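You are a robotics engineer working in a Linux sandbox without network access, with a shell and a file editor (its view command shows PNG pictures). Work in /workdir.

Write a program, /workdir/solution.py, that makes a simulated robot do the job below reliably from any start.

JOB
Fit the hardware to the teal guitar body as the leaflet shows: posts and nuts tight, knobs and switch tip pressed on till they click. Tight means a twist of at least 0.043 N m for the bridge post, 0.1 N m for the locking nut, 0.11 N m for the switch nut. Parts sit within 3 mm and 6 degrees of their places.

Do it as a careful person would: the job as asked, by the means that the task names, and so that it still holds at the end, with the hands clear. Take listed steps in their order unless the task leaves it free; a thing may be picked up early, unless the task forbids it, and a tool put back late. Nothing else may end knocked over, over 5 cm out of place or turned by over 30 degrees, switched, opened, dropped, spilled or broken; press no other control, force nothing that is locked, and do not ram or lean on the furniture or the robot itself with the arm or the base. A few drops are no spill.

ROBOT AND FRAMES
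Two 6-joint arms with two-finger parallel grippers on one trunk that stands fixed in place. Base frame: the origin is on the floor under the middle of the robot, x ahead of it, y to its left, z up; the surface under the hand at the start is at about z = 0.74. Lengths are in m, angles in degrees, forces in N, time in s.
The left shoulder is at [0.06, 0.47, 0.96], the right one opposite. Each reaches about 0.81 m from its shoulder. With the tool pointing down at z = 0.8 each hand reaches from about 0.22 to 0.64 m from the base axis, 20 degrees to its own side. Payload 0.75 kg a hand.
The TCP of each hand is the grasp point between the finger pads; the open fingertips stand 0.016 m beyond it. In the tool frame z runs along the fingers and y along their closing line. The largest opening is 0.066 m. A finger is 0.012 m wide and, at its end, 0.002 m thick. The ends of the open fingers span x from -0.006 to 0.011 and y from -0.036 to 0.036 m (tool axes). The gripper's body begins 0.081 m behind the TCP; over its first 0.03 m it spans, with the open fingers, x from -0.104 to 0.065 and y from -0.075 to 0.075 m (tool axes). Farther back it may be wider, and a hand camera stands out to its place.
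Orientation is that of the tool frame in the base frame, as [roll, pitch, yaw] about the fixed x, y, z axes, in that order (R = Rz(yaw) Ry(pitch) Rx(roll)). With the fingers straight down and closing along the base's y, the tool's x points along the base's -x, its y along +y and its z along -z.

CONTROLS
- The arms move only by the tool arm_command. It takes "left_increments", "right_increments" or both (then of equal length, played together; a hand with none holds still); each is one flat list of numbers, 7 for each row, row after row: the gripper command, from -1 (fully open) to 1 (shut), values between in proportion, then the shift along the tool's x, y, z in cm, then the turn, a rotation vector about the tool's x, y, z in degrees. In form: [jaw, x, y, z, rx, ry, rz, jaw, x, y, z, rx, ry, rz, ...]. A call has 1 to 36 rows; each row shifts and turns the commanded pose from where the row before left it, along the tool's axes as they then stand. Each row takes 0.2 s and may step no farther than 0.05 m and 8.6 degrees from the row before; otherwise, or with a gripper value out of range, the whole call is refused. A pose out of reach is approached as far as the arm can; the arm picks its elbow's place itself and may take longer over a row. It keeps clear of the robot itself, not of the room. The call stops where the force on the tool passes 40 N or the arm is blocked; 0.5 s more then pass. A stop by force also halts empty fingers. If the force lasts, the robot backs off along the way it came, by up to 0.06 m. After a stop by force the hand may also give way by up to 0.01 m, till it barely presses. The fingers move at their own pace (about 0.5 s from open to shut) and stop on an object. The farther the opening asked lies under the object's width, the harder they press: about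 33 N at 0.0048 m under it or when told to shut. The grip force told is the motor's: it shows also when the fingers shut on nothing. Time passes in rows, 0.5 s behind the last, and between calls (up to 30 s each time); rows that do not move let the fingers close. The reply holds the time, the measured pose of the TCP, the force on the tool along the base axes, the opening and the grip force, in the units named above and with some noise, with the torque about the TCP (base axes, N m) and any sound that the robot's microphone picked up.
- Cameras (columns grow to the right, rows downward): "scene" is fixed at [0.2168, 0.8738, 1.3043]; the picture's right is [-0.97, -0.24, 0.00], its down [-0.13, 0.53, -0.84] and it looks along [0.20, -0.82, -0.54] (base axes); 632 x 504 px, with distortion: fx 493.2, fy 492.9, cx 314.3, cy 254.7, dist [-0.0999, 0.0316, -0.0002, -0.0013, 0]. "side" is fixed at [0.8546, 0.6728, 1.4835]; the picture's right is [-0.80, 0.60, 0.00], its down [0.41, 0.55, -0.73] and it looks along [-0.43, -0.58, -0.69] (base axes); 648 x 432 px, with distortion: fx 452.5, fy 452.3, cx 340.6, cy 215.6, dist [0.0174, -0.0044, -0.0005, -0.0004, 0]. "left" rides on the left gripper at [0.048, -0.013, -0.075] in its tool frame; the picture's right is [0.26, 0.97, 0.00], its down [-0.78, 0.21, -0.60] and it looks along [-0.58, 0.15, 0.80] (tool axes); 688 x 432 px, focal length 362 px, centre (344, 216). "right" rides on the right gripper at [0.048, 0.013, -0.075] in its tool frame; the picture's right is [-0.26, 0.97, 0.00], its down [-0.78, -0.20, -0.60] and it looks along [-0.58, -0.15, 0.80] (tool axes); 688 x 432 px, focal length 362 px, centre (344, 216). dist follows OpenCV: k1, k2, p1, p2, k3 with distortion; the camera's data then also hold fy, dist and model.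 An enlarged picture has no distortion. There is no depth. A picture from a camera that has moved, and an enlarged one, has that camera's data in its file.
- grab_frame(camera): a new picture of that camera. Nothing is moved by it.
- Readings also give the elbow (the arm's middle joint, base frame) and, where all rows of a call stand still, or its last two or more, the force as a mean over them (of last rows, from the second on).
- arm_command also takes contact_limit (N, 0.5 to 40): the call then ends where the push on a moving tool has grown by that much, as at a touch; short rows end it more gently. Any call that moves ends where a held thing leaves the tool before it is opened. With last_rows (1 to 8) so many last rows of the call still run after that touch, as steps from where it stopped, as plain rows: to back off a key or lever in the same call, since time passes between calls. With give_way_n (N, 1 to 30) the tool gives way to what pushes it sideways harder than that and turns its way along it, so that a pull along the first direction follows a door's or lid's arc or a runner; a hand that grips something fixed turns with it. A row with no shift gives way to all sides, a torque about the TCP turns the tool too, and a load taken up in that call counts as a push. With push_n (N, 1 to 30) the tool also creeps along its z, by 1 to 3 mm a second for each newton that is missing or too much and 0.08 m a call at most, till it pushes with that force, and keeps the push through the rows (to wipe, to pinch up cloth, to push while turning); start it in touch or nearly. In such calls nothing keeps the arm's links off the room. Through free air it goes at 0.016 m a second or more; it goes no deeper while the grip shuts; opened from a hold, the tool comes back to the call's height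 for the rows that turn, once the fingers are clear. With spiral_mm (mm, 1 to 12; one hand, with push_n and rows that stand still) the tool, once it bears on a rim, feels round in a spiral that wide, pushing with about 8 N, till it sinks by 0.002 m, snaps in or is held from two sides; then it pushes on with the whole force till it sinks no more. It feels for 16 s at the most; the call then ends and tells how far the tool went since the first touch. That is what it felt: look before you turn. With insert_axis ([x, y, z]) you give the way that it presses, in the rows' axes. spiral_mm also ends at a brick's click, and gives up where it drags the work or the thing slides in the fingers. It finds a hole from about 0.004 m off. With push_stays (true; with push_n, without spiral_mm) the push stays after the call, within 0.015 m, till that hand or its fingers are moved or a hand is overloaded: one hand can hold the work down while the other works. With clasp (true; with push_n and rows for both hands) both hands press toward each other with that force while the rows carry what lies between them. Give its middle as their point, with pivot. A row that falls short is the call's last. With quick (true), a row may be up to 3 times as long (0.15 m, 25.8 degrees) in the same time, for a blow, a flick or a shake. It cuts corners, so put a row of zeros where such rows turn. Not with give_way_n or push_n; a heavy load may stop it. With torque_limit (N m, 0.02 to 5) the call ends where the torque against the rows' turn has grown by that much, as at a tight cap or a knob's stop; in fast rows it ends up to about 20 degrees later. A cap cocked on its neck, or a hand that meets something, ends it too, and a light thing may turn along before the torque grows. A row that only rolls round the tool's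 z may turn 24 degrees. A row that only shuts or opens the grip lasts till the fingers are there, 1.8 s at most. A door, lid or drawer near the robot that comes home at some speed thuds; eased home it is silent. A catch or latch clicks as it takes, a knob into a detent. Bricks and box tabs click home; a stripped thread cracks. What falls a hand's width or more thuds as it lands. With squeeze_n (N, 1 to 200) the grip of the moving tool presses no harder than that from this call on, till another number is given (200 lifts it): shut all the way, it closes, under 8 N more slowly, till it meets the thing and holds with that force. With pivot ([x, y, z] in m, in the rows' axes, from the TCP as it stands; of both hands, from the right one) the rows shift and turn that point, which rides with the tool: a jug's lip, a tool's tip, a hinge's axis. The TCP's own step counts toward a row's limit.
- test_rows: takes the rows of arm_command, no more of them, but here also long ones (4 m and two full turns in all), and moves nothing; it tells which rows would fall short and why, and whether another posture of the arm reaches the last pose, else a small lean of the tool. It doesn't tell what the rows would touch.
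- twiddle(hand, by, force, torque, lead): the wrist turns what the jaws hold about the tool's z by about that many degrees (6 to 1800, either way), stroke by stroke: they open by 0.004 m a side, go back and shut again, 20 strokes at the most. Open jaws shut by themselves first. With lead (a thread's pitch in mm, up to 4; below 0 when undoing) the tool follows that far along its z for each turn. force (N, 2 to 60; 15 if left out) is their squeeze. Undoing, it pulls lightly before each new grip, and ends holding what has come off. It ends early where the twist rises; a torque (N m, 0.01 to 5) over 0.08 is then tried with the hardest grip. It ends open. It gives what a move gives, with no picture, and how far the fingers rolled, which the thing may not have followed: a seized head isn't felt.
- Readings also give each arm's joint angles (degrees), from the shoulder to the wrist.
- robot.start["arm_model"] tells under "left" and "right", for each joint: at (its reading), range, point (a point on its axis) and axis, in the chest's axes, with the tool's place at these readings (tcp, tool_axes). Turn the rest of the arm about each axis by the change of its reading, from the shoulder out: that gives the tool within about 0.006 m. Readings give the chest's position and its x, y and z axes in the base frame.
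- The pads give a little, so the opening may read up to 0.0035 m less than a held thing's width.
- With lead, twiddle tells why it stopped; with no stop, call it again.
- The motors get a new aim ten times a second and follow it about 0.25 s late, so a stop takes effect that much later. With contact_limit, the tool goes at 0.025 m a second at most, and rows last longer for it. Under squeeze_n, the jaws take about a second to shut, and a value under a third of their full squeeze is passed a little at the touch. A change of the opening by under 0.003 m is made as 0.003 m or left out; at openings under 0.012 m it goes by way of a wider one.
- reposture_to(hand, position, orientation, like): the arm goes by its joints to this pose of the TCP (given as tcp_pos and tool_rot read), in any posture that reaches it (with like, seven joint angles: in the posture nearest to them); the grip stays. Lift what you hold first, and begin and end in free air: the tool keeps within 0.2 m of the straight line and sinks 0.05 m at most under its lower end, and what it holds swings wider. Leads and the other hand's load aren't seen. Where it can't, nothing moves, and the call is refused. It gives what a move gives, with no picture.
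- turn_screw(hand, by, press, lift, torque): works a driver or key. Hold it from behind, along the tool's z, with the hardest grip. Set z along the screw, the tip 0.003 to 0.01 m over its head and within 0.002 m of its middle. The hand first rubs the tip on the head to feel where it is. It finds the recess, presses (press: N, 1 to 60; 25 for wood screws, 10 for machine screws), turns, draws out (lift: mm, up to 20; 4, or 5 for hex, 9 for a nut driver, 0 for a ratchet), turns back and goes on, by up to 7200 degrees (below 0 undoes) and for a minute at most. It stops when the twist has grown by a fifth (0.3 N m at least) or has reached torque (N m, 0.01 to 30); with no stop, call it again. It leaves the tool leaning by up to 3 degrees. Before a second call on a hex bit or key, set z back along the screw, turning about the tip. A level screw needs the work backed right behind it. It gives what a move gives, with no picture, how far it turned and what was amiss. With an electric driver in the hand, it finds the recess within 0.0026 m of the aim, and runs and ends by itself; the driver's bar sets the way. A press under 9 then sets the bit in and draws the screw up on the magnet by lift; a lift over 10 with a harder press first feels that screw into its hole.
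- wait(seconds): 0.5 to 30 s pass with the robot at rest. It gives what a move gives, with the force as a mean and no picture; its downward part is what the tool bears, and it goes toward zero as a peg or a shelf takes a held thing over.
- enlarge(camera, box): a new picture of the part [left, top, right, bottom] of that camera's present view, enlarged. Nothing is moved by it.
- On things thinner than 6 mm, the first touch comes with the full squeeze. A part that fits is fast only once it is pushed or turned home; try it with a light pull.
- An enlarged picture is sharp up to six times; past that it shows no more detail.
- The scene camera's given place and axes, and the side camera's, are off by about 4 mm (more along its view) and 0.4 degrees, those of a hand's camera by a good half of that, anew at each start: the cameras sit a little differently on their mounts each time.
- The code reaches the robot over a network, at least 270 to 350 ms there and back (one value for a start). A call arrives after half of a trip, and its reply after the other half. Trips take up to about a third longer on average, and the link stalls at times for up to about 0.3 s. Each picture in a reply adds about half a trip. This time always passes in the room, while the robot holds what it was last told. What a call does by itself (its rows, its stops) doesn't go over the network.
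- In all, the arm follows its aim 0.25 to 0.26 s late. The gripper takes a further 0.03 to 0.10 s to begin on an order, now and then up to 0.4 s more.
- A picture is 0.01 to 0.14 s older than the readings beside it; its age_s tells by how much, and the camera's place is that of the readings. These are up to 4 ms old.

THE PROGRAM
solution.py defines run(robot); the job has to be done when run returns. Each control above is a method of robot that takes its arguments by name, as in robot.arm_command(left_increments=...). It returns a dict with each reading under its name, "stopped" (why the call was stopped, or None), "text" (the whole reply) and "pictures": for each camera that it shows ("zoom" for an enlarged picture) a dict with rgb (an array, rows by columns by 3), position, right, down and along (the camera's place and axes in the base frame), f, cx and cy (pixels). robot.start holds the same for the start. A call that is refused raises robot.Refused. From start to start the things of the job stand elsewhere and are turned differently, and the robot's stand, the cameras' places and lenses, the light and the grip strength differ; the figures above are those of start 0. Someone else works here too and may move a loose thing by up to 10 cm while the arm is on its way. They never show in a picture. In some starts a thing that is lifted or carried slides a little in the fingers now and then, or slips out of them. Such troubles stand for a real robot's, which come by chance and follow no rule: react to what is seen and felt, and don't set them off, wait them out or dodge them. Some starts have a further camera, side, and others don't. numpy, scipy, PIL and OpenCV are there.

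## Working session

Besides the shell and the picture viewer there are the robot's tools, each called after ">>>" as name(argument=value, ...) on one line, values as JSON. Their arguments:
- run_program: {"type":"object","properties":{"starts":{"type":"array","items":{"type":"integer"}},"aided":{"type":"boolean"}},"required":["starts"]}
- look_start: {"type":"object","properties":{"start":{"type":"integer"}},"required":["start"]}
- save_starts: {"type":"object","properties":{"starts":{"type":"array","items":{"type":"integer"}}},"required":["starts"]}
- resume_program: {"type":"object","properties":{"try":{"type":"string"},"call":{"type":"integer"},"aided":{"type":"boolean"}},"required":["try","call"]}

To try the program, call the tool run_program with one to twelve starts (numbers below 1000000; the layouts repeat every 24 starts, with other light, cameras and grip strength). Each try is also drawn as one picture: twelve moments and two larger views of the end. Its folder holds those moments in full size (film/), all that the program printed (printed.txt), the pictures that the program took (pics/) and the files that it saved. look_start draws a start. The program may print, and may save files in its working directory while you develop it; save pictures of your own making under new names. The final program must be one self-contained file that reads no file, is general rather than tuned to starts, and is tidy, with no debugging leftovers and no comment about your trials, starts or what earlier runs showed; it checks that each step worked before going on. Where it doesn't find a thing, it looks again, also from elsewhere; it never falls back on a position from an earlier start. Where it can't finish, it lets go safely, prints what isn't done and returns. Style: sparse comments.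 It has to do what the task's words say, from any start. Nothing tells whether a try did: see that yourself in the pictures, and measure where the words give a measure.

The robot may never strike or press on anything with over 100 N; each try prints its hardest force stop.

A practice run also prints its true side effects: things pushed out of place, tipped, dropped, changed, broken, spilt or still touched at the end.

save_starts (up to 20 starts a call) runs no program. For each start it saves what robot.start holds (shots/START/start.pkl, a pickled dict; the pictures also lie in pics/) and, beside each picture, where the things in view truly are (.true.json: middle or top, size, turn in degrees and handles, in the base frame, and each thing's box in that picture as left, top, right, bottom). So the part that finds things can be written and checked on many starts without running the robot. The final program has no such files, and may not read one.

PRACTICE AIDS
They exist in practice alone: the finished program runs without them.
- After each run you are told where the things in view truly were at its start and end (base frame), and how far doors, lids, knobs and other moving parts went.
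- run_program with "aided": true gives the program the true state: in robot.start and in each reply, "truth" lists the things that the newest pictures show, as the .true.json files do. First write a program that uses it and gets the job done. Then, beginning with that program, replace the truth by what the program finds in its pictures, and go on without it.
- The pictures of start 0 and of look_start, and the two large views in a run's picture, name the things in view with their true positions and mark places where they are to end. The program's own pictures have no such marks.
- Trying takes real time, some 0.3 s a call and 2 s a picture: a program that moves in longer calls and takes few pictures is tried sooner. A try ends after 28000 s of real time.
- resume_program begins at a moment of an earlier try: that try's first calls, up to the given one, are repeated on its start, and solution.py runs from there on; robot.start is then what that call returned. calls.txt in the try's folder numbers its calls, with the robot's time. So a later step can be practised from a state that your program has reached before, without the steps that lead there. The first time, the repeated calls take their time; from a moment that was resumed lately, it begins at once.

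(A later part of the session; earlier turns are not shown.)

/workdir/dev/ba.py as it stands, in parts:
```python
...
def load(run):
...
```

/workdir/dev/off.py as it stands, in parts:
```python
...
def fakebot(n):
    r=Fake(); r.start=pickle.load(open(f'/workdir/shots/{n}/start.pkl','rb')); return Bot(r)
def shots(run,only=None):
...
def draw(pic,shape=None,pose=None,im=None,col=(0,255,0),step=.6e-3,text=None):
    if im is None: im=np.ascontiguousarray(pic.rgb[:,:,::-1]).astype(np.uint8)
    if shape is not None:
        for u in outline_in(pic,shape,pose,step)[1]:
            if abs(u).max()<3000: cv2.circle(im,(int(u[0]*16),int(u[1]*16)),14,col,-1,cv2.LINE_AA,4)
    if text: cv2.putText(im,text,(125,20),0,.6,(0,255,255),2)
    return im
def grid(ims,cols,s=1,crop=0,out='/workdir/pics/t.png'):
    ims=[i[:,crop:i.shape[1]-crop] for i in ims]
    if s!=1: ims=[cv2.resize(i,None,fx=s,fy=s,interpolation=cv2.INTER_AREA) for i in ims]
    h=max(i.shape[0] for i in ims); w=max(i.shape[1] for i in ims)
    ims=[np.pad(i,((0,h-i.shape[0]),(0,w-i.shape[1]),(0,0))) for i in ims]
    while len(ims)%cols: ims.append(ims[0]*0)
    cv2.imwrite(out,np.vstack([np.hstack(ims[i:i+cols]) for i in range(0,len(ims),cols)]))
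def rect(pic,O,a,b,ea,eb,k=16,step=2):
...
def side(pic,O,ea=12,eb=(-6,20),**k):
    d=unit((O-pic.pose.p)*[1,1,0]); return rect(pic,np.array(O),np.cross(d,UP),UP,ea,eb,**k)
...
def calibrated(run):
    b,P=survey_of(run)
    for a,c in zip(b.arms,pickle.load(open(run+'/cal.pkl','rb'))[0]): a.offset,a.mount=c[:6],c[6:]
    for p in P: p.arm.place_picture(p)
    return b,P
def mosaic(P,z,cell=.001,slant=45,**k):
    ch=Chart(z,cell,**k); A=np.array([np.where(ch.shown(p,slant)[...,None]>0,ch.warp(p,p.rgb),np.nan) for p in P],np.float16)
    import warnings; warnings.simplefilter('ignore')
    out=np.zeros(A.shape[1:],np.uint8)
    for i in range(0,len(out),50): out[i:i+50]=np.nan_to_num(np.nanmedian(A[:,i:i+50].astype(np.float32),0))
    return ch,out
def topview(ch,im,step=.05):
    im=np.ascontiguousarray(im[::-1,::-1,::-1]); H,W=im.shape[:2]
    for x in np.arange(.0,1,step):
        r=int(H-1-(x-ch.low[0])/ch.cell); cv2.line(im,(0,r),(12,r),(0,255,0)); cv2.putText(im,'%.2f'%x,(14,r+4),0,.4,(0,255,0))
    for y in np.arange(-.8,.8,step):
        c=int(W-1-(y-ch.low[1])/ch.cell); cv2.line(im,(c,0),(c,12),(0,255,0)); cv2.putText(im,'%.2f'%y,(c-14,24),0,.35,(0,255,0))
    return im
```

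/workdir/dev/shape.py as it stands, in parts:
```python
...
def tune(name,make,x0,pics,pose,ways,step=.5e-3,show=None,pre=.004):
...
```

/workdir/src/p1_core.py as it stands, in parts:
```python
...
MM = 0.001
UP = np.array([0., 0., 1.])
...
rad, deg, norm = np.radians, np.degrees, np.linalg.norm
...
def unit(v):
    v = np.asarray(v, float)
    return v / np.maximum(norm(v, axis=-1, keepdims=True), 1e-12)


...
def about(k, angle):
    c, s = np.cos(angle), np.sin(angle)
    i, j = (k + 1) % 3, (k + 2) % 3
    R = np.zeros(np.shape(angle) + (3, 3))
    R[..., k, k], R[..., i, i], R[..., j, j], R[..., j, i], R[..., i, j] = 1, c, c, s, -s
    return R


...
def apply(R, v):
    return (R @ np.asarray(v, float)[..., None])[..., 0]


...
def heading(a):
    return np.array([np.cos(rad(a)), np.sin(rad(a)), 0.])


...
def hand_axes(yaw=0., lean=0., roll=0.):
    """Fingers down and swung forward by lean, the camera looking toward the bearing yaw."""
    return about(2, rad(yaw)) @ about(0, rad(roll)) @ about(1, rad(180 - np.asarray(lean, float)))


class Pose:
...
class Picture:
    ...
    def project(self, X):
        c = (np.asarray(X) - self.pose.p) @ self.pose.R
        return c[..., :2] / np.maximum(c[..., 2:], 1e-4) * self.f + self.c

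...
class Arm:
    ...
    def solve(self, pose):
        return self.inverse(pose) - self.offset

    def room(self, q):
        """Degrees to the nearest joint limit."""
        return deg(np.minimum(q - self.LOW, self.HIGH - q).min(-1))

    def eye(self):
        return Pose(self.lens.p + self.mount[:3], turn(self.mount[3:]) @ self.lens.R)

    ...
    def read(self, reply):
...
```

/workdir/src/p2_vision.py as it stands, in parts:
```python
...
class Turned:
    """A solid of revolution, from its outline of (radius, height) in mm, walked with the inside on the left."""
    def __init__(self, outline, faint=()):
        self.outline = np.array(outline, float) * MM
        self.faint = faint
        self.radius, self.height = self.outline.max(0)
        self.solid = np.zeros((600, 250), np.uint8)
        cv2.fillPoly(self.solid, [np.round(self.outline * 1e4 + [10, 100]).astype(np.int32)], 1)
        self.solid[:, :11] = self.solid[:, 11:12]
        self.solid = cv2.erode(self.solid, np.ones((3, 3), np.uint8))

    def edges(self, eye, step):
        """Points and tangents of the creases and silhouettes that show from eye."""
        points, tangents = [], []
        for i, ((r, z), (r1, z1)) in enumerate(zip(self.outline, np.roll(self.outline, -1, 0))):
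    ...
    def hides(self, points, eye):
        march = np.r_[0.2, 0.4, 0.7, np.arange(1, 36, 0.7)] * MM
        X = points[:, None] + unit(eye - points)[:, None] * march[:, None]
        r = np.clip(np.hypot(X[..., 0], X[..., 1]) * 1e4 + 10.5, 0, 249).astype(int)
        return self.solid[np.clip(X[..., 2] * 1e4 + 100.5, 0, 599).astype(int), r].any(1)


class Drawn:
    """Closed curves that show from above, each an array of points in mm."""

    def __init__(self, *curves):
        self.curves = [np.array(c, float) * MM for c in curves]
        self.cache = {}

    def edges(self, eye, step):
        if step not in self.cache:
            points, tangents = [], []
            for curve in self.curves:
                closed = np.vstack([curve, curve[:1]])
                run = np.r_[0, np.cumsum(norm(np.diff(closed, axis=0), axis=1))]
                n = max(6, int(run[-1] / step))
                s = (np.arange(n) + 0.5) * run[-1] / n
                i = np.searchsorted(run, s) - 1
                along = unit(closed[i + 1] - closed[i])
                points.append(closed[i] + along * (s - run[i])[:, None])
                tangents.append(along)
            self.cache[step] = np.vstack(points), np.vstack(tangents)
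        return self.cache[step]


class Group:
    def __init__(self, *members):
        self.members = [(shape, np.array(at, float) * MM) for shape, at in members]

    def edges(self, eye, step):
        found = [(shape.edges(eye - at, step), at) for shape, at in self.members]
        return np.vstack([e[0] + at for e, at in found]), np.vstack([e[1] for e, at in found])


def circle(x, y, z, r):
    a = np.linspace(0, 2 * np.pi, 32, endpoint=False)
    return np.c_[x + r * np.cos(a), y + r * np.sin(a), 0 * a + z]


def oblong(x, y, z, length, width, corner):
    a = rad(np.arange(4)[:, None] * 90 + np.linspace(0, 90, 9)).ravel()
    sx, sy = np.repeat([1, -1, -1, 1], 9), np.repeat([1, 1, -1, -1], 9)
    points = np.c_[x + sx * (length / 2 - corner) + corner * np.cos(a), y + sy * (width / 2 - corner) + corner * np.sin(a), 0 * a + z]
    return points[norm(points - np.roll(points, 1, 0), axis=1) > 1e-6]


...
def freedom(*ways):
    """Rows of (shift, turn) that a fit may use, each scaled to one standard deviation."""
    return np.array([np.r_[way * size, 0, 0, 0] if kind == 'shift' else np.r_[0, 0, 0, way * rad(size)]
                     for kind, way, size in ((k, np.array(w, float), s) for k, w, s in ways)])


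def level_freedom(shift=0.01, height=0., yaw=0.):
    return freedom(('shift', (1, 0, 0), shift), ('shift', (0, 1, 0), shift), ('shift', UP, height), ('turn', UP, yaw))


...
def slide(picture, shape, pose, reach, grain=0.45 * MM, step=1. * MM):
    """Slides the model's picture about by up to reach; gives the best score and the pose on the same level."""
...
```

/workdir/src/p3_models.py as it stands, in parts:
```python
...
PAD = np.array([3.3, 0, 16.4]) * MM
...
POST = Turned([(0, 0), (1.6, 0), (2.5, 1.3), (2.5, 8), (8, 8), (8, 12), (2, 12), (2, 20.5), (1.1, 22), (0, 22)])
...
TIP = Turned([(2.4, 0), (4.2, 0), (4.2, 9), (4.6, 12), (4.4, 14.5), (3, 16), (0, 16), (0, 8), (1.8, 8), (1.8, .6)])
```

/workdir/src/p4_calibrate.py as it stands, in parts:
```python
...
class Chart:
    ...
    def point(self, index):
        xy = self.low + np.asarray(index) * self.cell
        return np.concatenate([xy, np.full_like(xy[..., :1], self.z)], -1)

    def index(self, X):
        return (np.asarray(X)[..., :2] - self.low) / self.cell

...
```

View /workdir/pics/t1.png

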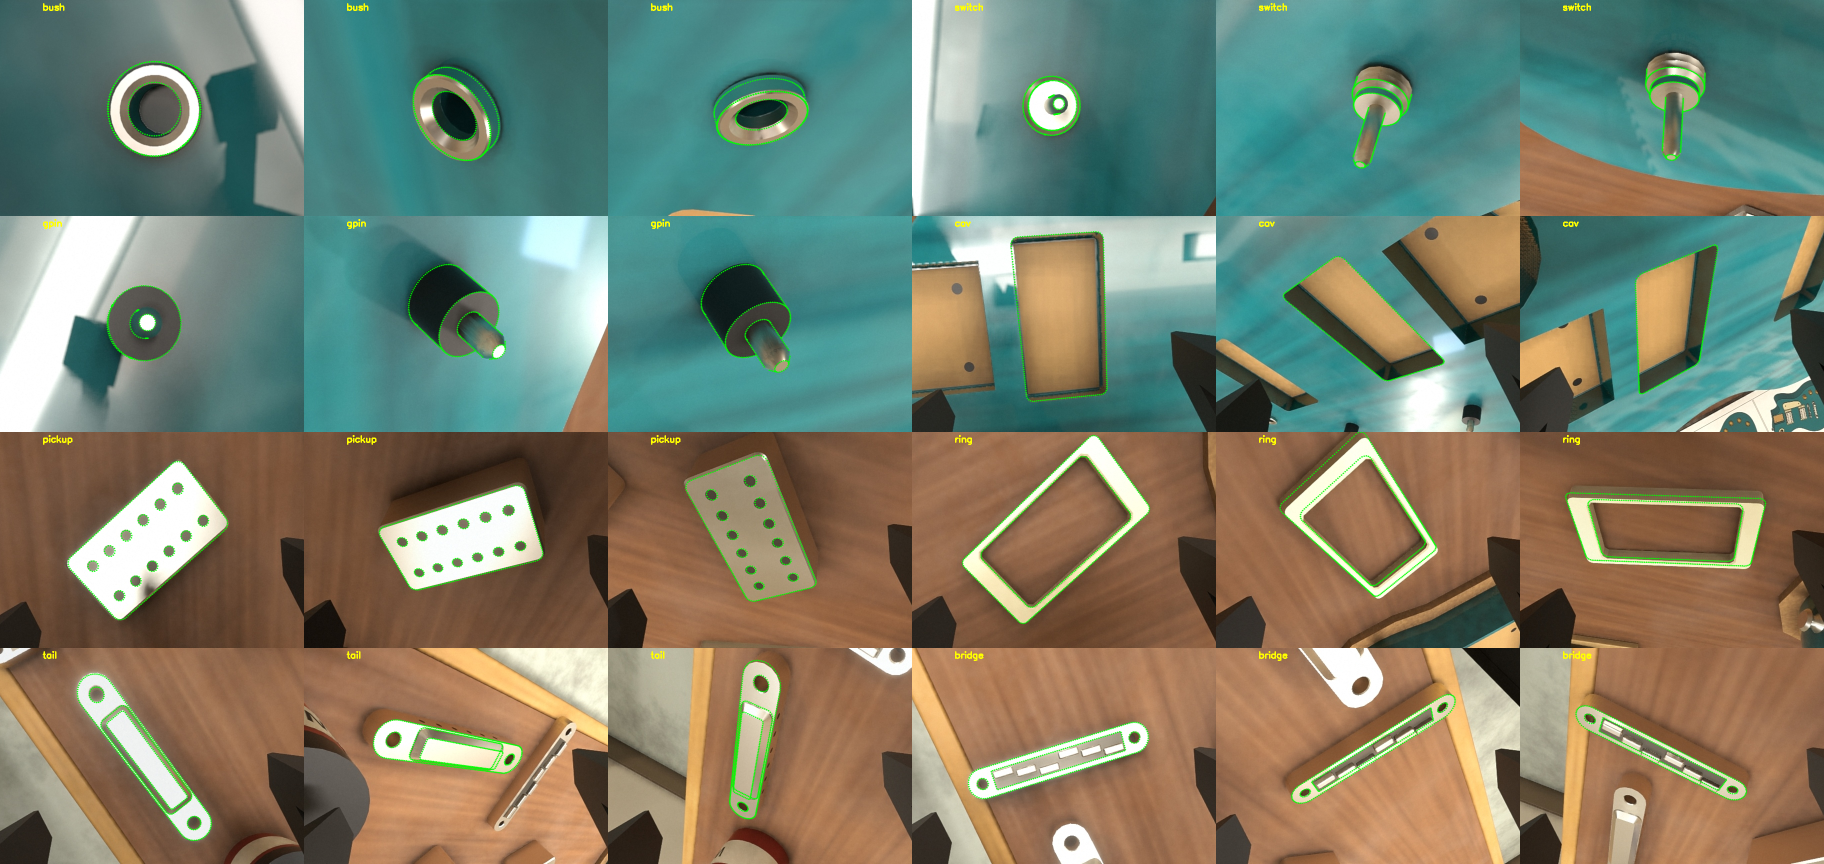

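```bash
cd /workdir; ls runs/008_start18/*.jpg | sed 's/.*\///' | tr '\n' ' '; cat > /tmp/a.py <<'E'
exec(open('/workdir/dev/shape.py').read())
A=shots('runs/014_start18'); B=shots('runs/021_start18')
W=level_freedom(.005,.003); ims=[]
FREE=freedom(*[('shift',w,.003) for w in np.eye(3)],*[('turn',w,10) for w in np.eye(3)])
def lying(shape,pics,at,r):
    best=max(((np.mean([slide(p,shape,P,.004)[0] for p in pics]),a,P) for a in range(0,360,10) for R in [about(2,rad(a))@about(1,rad(90))] for P in [Pose(np.array(at)+UP*r-R[:,2]*shape.height/2,R)]),key=lambda t:t[0]); print(best[:2]); return best[2]
ims+=tune('post',lambda r0,r1,h0,h1,R,h2,r2,h3,r3,h4:Turned([(0,0),(r0,0),(r1,h0),(r1,h1),(R,h1),(R,h2),(r2,h2),(r2,h3),(r3,h4),(0,h4)]),[1.9,2.9,1.2,8,8,12,2,20.5,1.1,22],B[0:5],lying(POST,B[0:5],(.525,.274,.75),.008),FREE,.3e-3,(0,1,3))
ims+=tune('tip',lambda r,h1,r2,h2,r3,h3,h4,ri,rc:Turned([(rc,0),(r,0),(r,h1),(r2,h2),(r3,h3),(0,h4),(0,8),(ri,8),(ri,.8)],(3,)),[4.2,9,4.7,12.3,3,15.2,16,2,2.8],B[5:10],lying(TIP,B[5:10],(.60,.31,.75),.0044),FREE,.3e-3,(0,2,4))
ims+=tune('pot',lambda h0,r,h,r2,h2:Turned([(0,h0),(r,h0),(r,h),(r2,h2),(0,h2)]),[2,3,12,2,13.5],B[10:15],Pose((.417,.099,.789)),W,.3e-3,(0,2,3))
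ims+=tune('washer',lambda ri,R,rc:Turned([(ri,0),(R,0),(R,1.8),(rc,1.8),(ri,1.4)]),[6.4,17,6.8],B[15:18],Pose((.485,.214,.758)),level_freedom(.005,0),.5e-3,(0,))
ims+=tune('snut',lambda ri,R,rc,d:Turned([(rc,0),(R,0),(R,6),(rc,6),(ri,6-d),(ri,d)]),[6.3,9.4,7,.7],B[20:25],Pose((.543,.214,.758)),level_freedom(.005,0),.4e-3,(0,3))
grid(ims,6,.5,40,'pics/t1.png')
# guard outline
k=10;ys,xs=np.mgrid[-35:35:.1,-70:70:.1]
for p in (A[16],A[19],A[18]):
    O=np.array([.71,-.403,.757]);P=O+xs[...,None]*heading(-84)/1e3+ys[...,None]*heading(6)/1e3
    im=cv2.remap(p.rgb,p.project(P).astype(np.float32),None,cv2.INTER_LINEAR)
    m=(im[...,2]>(125 if p is A[16] else 140)).astype(np.uint8); cs,_=cv2.findContours(m,cv2.RETR_LIST,cv2.CHAIN_APPROX_NONE)
    cs=[c[:,0]*.1+[-70,-35] for c in sorted(cs,key=cv2.contourArea)[::-1][:3]]
    h=sorted([c.mean(0) for c in cs[1:]],key=lambda c:c[0]); print(h,norm(h[1]-h[0]),[norm(c-c.mean(0),axis=1).mean() for c in cs[1:]])
    if p is A[19]:
        c=cs[0]-(h[0]+h[1])/2; print(np.round(cv2.approxPolyDP(c.astype(np.float32),.17,True)[:,0],1).astype(float).round(1).tolist())
b,P=calibrated('runs/013_start18')
ch,im=mosaic(P,.789,.0004,45,low=(.27,-.36),high=(.71,.2))
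im=im.astype(float); m=((im[...,1]+im[...,2])/2-im[...,0]>15).astype(np.uint8); m=cv2.morphologyEx(m,cv2.MORPH_CLOSE,np.ones((9,9),np.uint8))
c=max(cv2.findContours(m,cv2.RETR_EXTERNAL,cv2.CHAIN_APPROX_NONE)[0],key=cv2.contourArea)[:,0,::-1]
c=(ch.point(c.astype(float))[:,:2]-(.4897,-.0265))*1e3
print(np.round(cv2.approxPolyDP(c.astype(np.float32),1.2,True)[:,0]).astype(int).tolist())
E
time python /tmp/a.py
```

```text
(np.float64(0.3164152138319603), 180)
post [ 1.89  2.17  0.1   7.87  7.56 11.95  0.26 21.07  0.4  21.57] pose [535.9  274.57 758.02] [-1.   -0.05  0.  ] match 0.53
(np.float64(0.36766177243842724), 180)
tip [ 4.38  8.4   4.75 12.66  3.37 15.51 16.29  2.31  2.05] pose [607.82 309.93 754.07] [-1.    0.01  0.02] match 0.74
pot [ 3.01  2.96 11.57  1.99 13.43] pose [417.04  98.94 788.82] [0. 0. 1.] match 0.81
washer [ 6.74 16.72  6.32] pose [484.76 213.81 758.  ] [0. 0. 1.] match 0.85
snut [6.25 9.13 6.23 0.72] pose [543.06 213.97 758.  ] [0. 0. 1.] match 0.81
[array([-44.58,   3.65]), array([46.71, -5.22])] 91.72459244498044 [np.float64(2.505904401360351), np.float64(2.4374781920559685)]
[array([-44.03,   4.13]), array([46.89, -4.41])] 91.3238303420686 [np.float64(2.506087743803215), np.float64(2.392531565170348)]
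[[62.7, -13.7], [61.0, -17.4], [59.0, -19.7], [57.2, -21.2], [53.4, -23.0], [50.3, -23.8], [46.1, -24.3], [38.9, -24.2], [31.8, -23.4], [28.0, -23.3], [23.3, -22.5], [22.5, -22.6], [15.2, -21.7], [-2.0, -20.2], [-18.6, -18.1], [-30.3, -16.0], [-36.7, -14.3], [-44.4, -11.1], [-49.1, -7.8], [-53.7, -3.4], [-56.1, -0.3], [-58.3, 3.7], [-59.7, 7.9], [-60.2, 11.0], [-60.2, 13.4], [-59.8, 15.7], [-59.3, 17.2], [-58.6, 18.1], [-56.9, 18.9], [-53.3, 19.8], [-44.0, 20.9], [-31.3, 21.6], [-17.6, 21.9], [4.3, 21.9], [24.4, 21.5], [44.0, 20.6], [52.5, 19.7], [56.1, 19.0], [58.6, 18.1], [59.2, 17.5], [60.6, 14.5], [61.9, 9.7], [63.1, 2.3], [63.6, -2.9], [63.4, -3.3], [63.6, -4.9], [63.5, -9.4]]
[array([-43.5 ,   0.35]), array([47.23, -8.6 ])] 91.16985200900785 [np.float64(2.5358525331632165), np.float64(2.4875187994681096)]
[[-113, 161], [-111, 160], [-111, 155], [-128, 140], [-144, 116], [-150, 97], [-153, 80], [-153, 50], [-146, 21], [-134, -7], [-114, -36], [-105, -57], [-105, -64], [-108, -64], [-104, -64], [-103, -75], [-108, -79], [-108, -86], [-112, -95], [-106, -101], [-106, -106], [-118, -146], [-121, -166], [-121, -183], [-116, -195], [-108, -204], [-101, -206], [-91, -206], [-71, -194], [-54, -195], [-42, -204], [-37, -216], [-38, -230], [-30, -243], [-28, -235], [-29, -232], [-28, -177], [-2, -176], [0, -178], [5, -178], [5, -176], [12, -176], [12, -179], [14, -177], [25, -179], [28, -197], [28, -233], [22, -234], [22, -236], [25, -236], [26, -243], [57, -253], [77, -253], [94, -248], [103, -241], [112, -230], [117, -217], [118, -202], [113, -176], [93, -126], [91, -115], [92, -98], [97, -77], [102, -67], [133, -21], [147, 11], [143, 16], [143, 20], [147, 26], [151, 29], [152, 60], [149, 77], [140, 98], [131, 112], [116, 125], [97, 136], [72, 144], [18, 152], [-8, 159], [-45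, 165], [-72, 165], [-88, 163], [-97, 160], [-101, 160], [-102, 162], [-105, 161], [-107, 164], [-109, 162], [-106, 162], [-107, 157], [-110, 157], [-110, 162]]ls: cannot access 'runs/008_start18/*.jpg': No such file or directory

real	0m32.466s
user	0m28.801s
sys	0m4.402s
```

View /workdir/pics/t1.png

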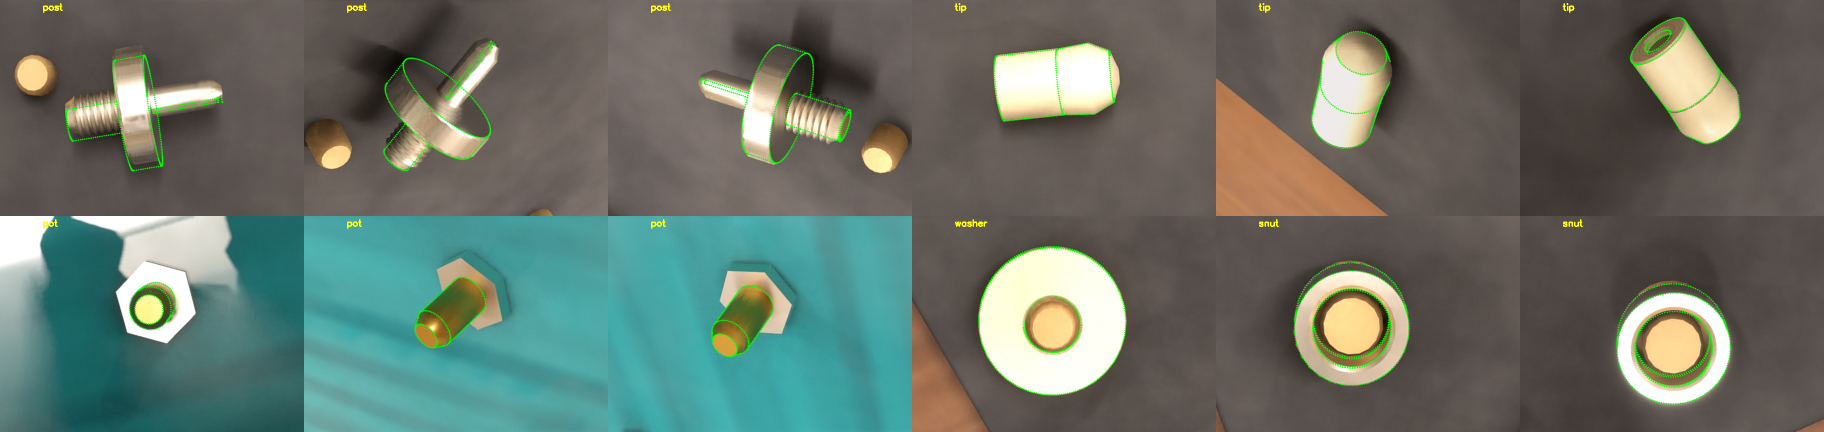

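```bash
cd /workdir; cat > /tmp/a.py <<'E'
exec(open('/workdir/dev/shape.py').read())
A=shots('runs/014_start18'); B=shots('runs/021_start18')
ims=[rect(B[0],np.array([.525,.274,.758]),heading(183),heading(273),14,(-10,10),k=30,step=1),rect(B[5],np.array([.60,.31,.7544]),heading(180),heading(270),14,(-10,10),k=30,step=1),
 rect(B[10],np.array([.417,.099,.792]),heading(0),heading(90),10,(-10,10),k=25,step=1),side(B[12],np.array([.417,.099,.789]),10,(-5,16),k=25,step=1)]
grid(ims,2,out='pics/t1.png')
E
time python /tmp/a.py
```

```text
real	0m0.939s
user	0m0.984s
sys	0m0.140s
```

View /workdir/pics/t1.png

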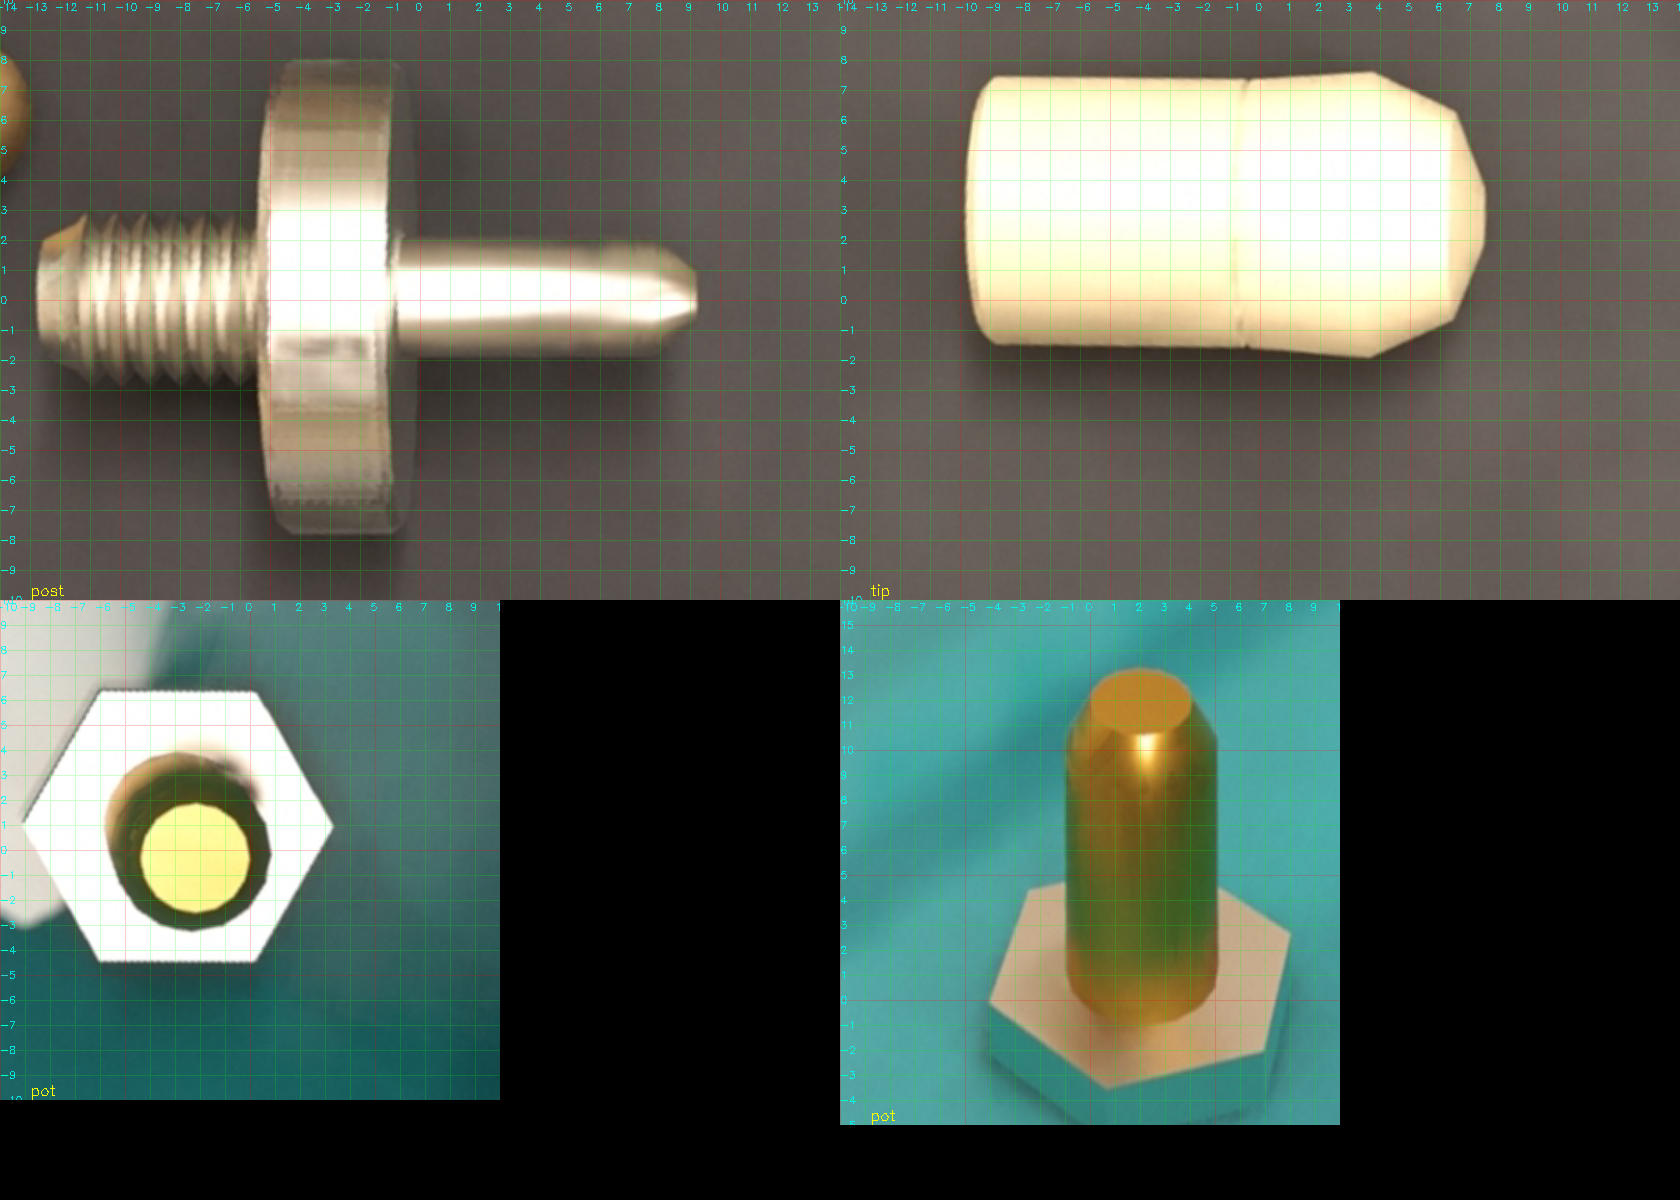

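```bash
cd /workdir; cat >> dev/off.py <<'E'
import json
def truth(n):
    T={}
    for f in glob.glob('/workdir/shots/%d/pics/*.true.json'%(n%24)):
        for t in json.load(open(f))['things']: T[t['name'],tuple(t['centre'])]=t
    return list(T.values())
E
cat > /tmp/a.py <<'E'
exec(open('/workdir/dev/off.py').read())
b=fakebot(0); b.right.LOW=b.right.LOW.copy()
for n in range(24):
    out=[]
    for t in truth(n):
        c=np.array(t['centre'])
        if max(t['size'])>.06:
            yaw=t['yaw']+90*(t['size'][1]>t['size'][0])
            best=None
            for arm in b.arms:
              for fl in (0,180):
                for off in (-.02,0,.02):
                  l,r=(g.ravel() for g in np.meshgrid(np.arange(-45,51,2.5),np.arange(-45,46,2.5)))
                  R=hand_axes(yaw+fl,l,r); P=Pose(c+heading(yaw)*off-apply(R,PAD),R); ok=arm.room(arm.solve(P))>2
                  if ok.any():
                    k=np.argmin(abs(r)*100+abs(l)+1e6*~ok); s=(abs(r[k]),abs(l[k]),arm.side[0])
                    if best is None or s<best: best=s
            if best is None or best[0]>0 or best[1]>25: out.append('%s d%.2f %s'%(t['name'].split()[-1],norm((c-b.right.shoulder)[:2]),best and 'roll%.0f lean%.0f'%best[:2]))
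        elif 'washer' not in t['name']:
            d=norm((c-b.left.shoulder)[:2])
            if d>.62: out.append('[%s d%.2f tilt%s]'%(t['name'].split()[-1],d,t['tilt']))
    print(n,'; '.join(out))
E
time python /tmp/a.py
```

```text
0 [spacer d0.72 tilt0]; [knob d0.64 tilt0]
1 tailpiece d0.66 roll20 lean5; [post d0.64 tilt90]
2 [spacer d0.69 tilt0]; [post d0.63 tilt90]
3 guard d0.66 roll0 lean28; [nut d0.69 tilt0]
4 [knob d0.64 tilt0]
5 tailpiece d0.63 roll5 lean20; [nut d0.68 tilt0]; [nut d0.71 tilt0]
6 ring d0.63 roll12 lean0; [post d0.64 tilt90]
7 guard d0.59 roll2 lean0; [nut d0.72 tilt0]; [knob d0.63 tilt0]
8 [spacer d0.66 tilt0]; ring d0.64 roll12 lean5
9 [spacer d0.65 tilt0]; tailpiece d0.71 roll0 lean38; [post d0.63 tilt90]
10 guard d0.65 roll10 lean15; [nut d0.69 tilt0]
11 tailpiece d0.65 roll10 lean15; [knob d0.65 tilt0]
12 [spacer d0.66 tilt0]; guard d0.65 roll10 lean15
13 [spacer d0.67 tilt0]; [nut d0.66 tilt0]
14 
15 [nut d0.71 tilt0]
16 bridge d0.65 roll18 lean0; [post d0.63 tilt90]
17 tailpiece d0.67 roll15 lean25
18 guard d0.65 roll20 lean0; [nut d0.66 tilt0]
19 ring d0.69 roll32 lean0
20 tailpiece d0.72 None; guard d0.61 roll8 lean0
21 [nut d0.67 tilt0]
22 
23 guard d0.61 roll2 lean10; [nut d0.71 tilt0]
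real	0m3.181s
user	0m2.863s
sys	0m0.128s
```

```bash
cd /workdir
python - <<'E'
import re
s=open('src/p2_vision.py').read()
s=s.replace('''        self.solid = cv2.erode(self.solid, np.ones((3, 3), np.uint8))
''','''        self.solid = cv2.erode(self.solid, np.ones((3, 3), np.uint8))
        r, z = resample(self.outline, 0.7 * MM)[0].T
        self.cloud = np.vstack([circle(0, 0, z, r, 8 + int(9000 * r)) for r, z in zip(r, z)])
        self.corners = np.vstack([circle(0, 0, z, r, 12) for r, z in cv2.convexHull(np.float32(self.outline))[:, 0] if r > 0])
''')
a=s.index('class Drawn'); b=s.index('def oblong')
s=s[:a]+'''class Drawn:
    """Closed curves that show from above, in mm; walls are counter-clockwise curves that show where they face the eye."""

    def __init__(self, *curves, walls=()):
        self.curves, self.walls, self.cache = curves, walls, {}

    def edges(self, eye, step):
        if step not in self.cache:
            found = [(*resample(np.array(c) * MM, step), i >= len(self.curves)) for i, c in enumerate([*self.curves, *self.walls])]
            self.cache[step] = [np.concatenate(a) for a in zip(*[(p, t, np.full(len(p), wall)) for p, t, wall in found])]
        points, tangents, wall = self.cache[step]
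        seen = ~wall | (np.sum(np.cross(tangents, UP) * unit(eye - points), 1) > 0.1)
        return points[seen], tangents[seen]


class Flat(Drawn):
    """A flat part: its outline at the top, further tiers of its body, and other curves that show on it."""

    def __init__(self, outline, *marks, tiers=(), walls=()):
        super().__init__(outline, *tiers, *marks, walls=walls)
        tops = [np.array(c) * MM for c in (outline, *tiers)]
        self.radius, self.height = norm(tops[0][:, :2], axis=1).max(), tops[-1][0, 2]
        self.cloud = np.vstack([filled(c) for c in tops])
        rim = resample(tops[0], 6 * MM)[0]
        self.corners = np.vstack([rim, rim * (1, 1, 0), *tops[1:]])


class Group:
    """Shapes at their places, in mm."""

    def __init__(self, *members):
        self.members = [(shape, np.array(at, float) * MM) for shape, at in members]

    def edges(self, eye, step):
        found = []
        for shape, at in self.members:
            points, tangents = shape.edges(eye - at, step)
            edges = np.c_[points + at, tangents]
            for other, there in self.members:
                if isinstance(other, Turned) and there is not at and norm((there - at)[:2]) < 10 * MM:
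                    edges = edges[~other.hides(edges[:, :3] - there, eye - there)]
            found.append(edges)
        return np.split(np.vstack(found), 2, 1)


def resample(curve, step):
    """Evenly spaced points and tangents of a closed curve."""
    closed = np.vstack([curve, curve[:1]])
    run = np.r_[0, np.cumsum(norm(np.diff(closed, axis=0), axis=1))]
    n = max(6, int(run[-1] / step))
    s = (np.arange(n) + 0.5) * run[-1] / n
    i = np.searchsorted(run, s) - 1
    along = unit(closed[i + 1] - closed[i])
    return closed[i] + along * (s - run[i])[:, None], along


def filled(curve, step=0.7 * MM):
    """Points that cover the inside of a level curve."""
    low = curve.min(0)
    cells = np.round((curve - low)[:, 1::-1] / step).astype(np.int32)
    inside = np.argwhere(cv2.fillPoly(np.zeros(cells.max(0)[::-1] + 1, np.uint8), [cells], 1))
    return low + np.c_[inside, 0 * inside[:, 0]] * step


def level(points, z):
    return np.c_[np.array(points, float)[:, :2], np.full(len(points), z)]


def circle(x, y, z, r, n=32):
    a = np.linspace(0, 2 * np.pi, n, endpoint=False)
    return np.c_[x + r * np.cos(a), y + r * np.sin(a), 0 * a + z]


'''+s[b:]
open('src/p2_vision.py','w').write(s)
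s=open('src/p3_models.py').read()
s=s[:s.index('POST =')]+'''POST = Turned([(0, 0), (1.8, 0), (2.7, 1.3), (2.7, 8), (7.9, 8), (7.9, 12), (2, 12), (2, 20.4), (1, 22), (0, 22)], (2, 7))
SPACER = Turned([(4.2, 0), (7, 0), (7, 7.6), (6.6, 8), (4.2, 8), (3.5, 7.3), (3.5, 0.7)])
NUT = Turned([(4.2, 0), (7.9, 0), (7.9, 8.3), (7, 10.3), (0, 11.5), (0, 8), (3.3, 8), (3.3, 0.8)])
KNOB = Turned([(4.2, 0), (12.4, 0), (12.4, 10), (11.5, 12.7), (7.6, 13.6), (0, 13.6), (0, 9), (3.3, 9), (3.3, 0.8)])
TIP = Turned([(2.9, 0), (4.4, 0), (4.4, 8.5), (4.75, 12.7), (3.4, 15.5), (0, 16.3), (0, 8), (2.1, 8), (2.1, 0.8)], (3,))
WASHER = Turned([(6.5, 0), (17, 0), (17, 1.5), (16.7, 1.8), (6.8, 1.8), (6.4, 1.4)])
SWITCH_NUT = Turned([(7, 0), (9.4, 0), (9.4, 5.7), (9.1, 6), (7, 6), (6.3, 5.3), (6.3, 0.7)])
TAILPIECE = Flat(oblong(0, 0, 11, 100.6, 18, 9), circle(-41, 0, 11, 3.7), circle(41, 0, 11, 3.7), oblong(0, 0, 11, 59.4, 16.2, 3),
                 tiers=[oblong(0, 0, 15, 54.4, 11.1, 1.5)])
BRIDGE = Flat(oblong(0, 0, 9, 86.6, 13.7, 6.85), circle(-37, 0, 9, 2.6), circle(37, 0, 9, 2.6), oblong(0, 0, 9, 62.6, 8.8, 0.01),
              *[oblong(10.4 * i - 26, 2.1 - 2.1 * (i % 3), 12, 8.6, 2.8, 0.3) for i in range(6)])
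PICKUP = Flat(oblong(0, 0, 25.2, 70, 38, 3), *[circle(10.2 * i - 25.5, y, 26, 2.3) for i in range(6) for y in (-9, 9)],
              tiers=[oblong(0, 0, 26, 68.4, 36.4, 2.5)])
RING = Flat(oblong(0, 0, 8, 89, 46, 3), oblong(0, 0, 8, 72, 40.2, 3.5), oblong(0, 0, 7.3, 70.7, 38.9, 3.2),
            walls=[oblong(0, 0, 0, 89, 46, 3), oblong(0, 0, 0, 70.7, 38.9, 3.2)[::-1]])
GUARD_OUTLINE = 1.008 * np.array([
    (63.6, -4.9), (63.1, 2.3), (61.9, 9.7), (60.6, 14.5), (58.9, 17.9), (56.1, 19), (52.5, 19.7), (44, 20.6), (24.4, 21.5),
    (4.3, 21.9), (-17.6, 21.9), (-31.3, 21.6), (-44, 20.9), (-53.3, 19.8), (-56.9, 18.9), (-58.9, 17.8), (-60.2, 13.4),
    (-59.7, 7.9), (-58.3, 3.7), (-56.1, -0.3), (-53.7, -3.4), (-49.1, -7.8), (-44.4, -11.1), (-36.7, -14.3), (-30.3, -16),
    (-18.6, -18.1), (-2, -20.2), (22.5, -22.6), (38.9, -24.2), (46.1, -24.3), (53.4, -23), (57.2, -21.2), (61, -17.4),
    (62.7, -13.7), (63.5, -9.4)])
GUARD = Flat(level(GUARD_OUTLINE, 3), circle(-46, 4.3, 3, 2.5), circle(46, -4.3, 3, 2.5), walls=[level(GUARD_OUTLINE, 0)])

BUSHING = Turned([(3.25, 0), (5.75, 0), (5.75, 2), (5.3, 2.5), (4.3, 2.5), (3.25, 1.3)], (0,))
STUD = Turned([(0, 0), (2.9, 0), (2.9, 23.3), (2, 24.5), (0, 24.5)])
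SHAFT = Turned([(0, 3), (3, 3), (3, 11.8), (2, 13.5), (0, 13.5)], (2,))
HEXAGON = Flat(circle(0, 0, 3, 6.25, 6))
POT = Group((SHAFT, (0, 0, 0)), (HEXAGON, (0, 0, 0)))
GUARD_PIN = Turned([(0, 0), (5, 0), (5, 7.7), (2, 7.7), (2, 13.2), (1.05, 14.9), (0, 14.9)], (4,))
SWITCH = Turned([(0, 0), (6, 0), (6, 3.8), (5, 4.9), (5, 6.5), (1.8, 6.5), (1.8, 19.3), (1, 20.5), (0, 20.5)], (5, 6))
CAVITY = Drawn(oblong(0, 0, 0, 71, 39.2, 3.1))
SOCKET = Turned([(3.5, 0), (6, 0), (6, 9.8), (5.8, 10), (4.2, 10), (3.5, 9.3)])

# The body's own frame lies on its top between the bushings, with y toward its tail.
BODY_OUTLINE = level([
    (-113, 153), (-128, 140), (-144, 116), (-150, 97), (-153, 80), (-153, 50), (-146, 21), (-134, -7), (-114, -36), (-105, -57),
    (-103, -78), (-106, -104), (-118, -146), (-121, -166), (-121, -183), (-116, -195), (-108, -204), (-101, -206), (-91, -206),
    (-71, -194), (-54, -195), (-42, -204), (-35, -220), (-30, -243), (26, -243), (57, -253), (77, -253), (94, -248), (103, -241),
    (112, -230), (117, -217), (118, -202), (113, -176), (93, -126), (91, -115), (92, -98), (97, -77), (102, -67), (133, -21),
    (147, 11), (151, 29), (152, 60), (149, 77), (140, 98), (131, 112), (116, 125), (97, 136), (72, 144), (-8, 159), (-45, 165),
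    (-72, 165), (-97, 160)], 0)
BODY_DEPTH = 49 * MM
BUSHINGS = [(37, 0, 0), (-37, 0, 0)]
STUDS = [(41, 43, 0), (-41, 43, 0)]
POTS = [(-73, 125.5, 0), (-110, 87.5, 0), (-118, 36.5, 0), (-98, -11.5, 0)]
GUARD_PINS = [(-70, -61.5, 0), (-79, -153.5, 0)]
CAVITIES = [(0, -45.5, 0), (0, -143.5, 0)]
SWITCHES = [(76, -209.5, 0)]
FIXTURES = [(shape, at) for shape, places in ((BUSHING, BUSHINGS), (STUD, STUDS), (POT, POTS), (GUARD_PIN, GUARD_PINS),
                                              (CAVITY, CAVITIES), (SWITCH, SWITCHES)) for at in places]
BODY = Group((Drawn(BODY_OUTLINE), (0, 0, 0)), *[(CAVITY, at) for at in CAVITIES], *[(BUSHING, at) for at in BUSHINGS],
             *[(HEXAGON, at) for at in POTS])

# The mat's own frame lies on its top under the washer's stand.
MAT_OUTLINE = oblong(-3, 52, 0, 290, 170, 0.1)
MAT_DEPTH = 10 * MM
SOCKETS = [(-58, 0, 0), (-118, 0, 0)]
MAT = Drawn(MAT_OUTLINE, circle(0, 0, 9.8, 17), circle(58, 0, 14, 9.3), *[circle(x, y, 10, 6) for x, y, z in SOCKETS])
'''
open('src/p3_models.py','w').write(s)
E
cat > /tmp/a.py <<'E'
exec(open('/workdir/dev/off.py').read())
b,P=calibrated('runs/013_start18')
ch,im=mosaic(P,.75,.0003,45,low=(.32,.16),high=(.65,.37))
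cv2.imwrite('pics/t1.png',topview(ch,im,.02))
G=Pose((.4897,-.0265,.789)); M=Pose((.485,.214,.75))
ims=[draw(p,MAT,M,draw(p,BODY,G,step=.004),step=.004) for p in [P[i] for i in (1,2,5,6,9,10,17,21,22)]]
grid(ims,3,.9,out='pics/t2.png')
E
time python /tmp/a.py
```

```text
real	0m7.274s
user	0m6.130s
sys	0m1.425s
```

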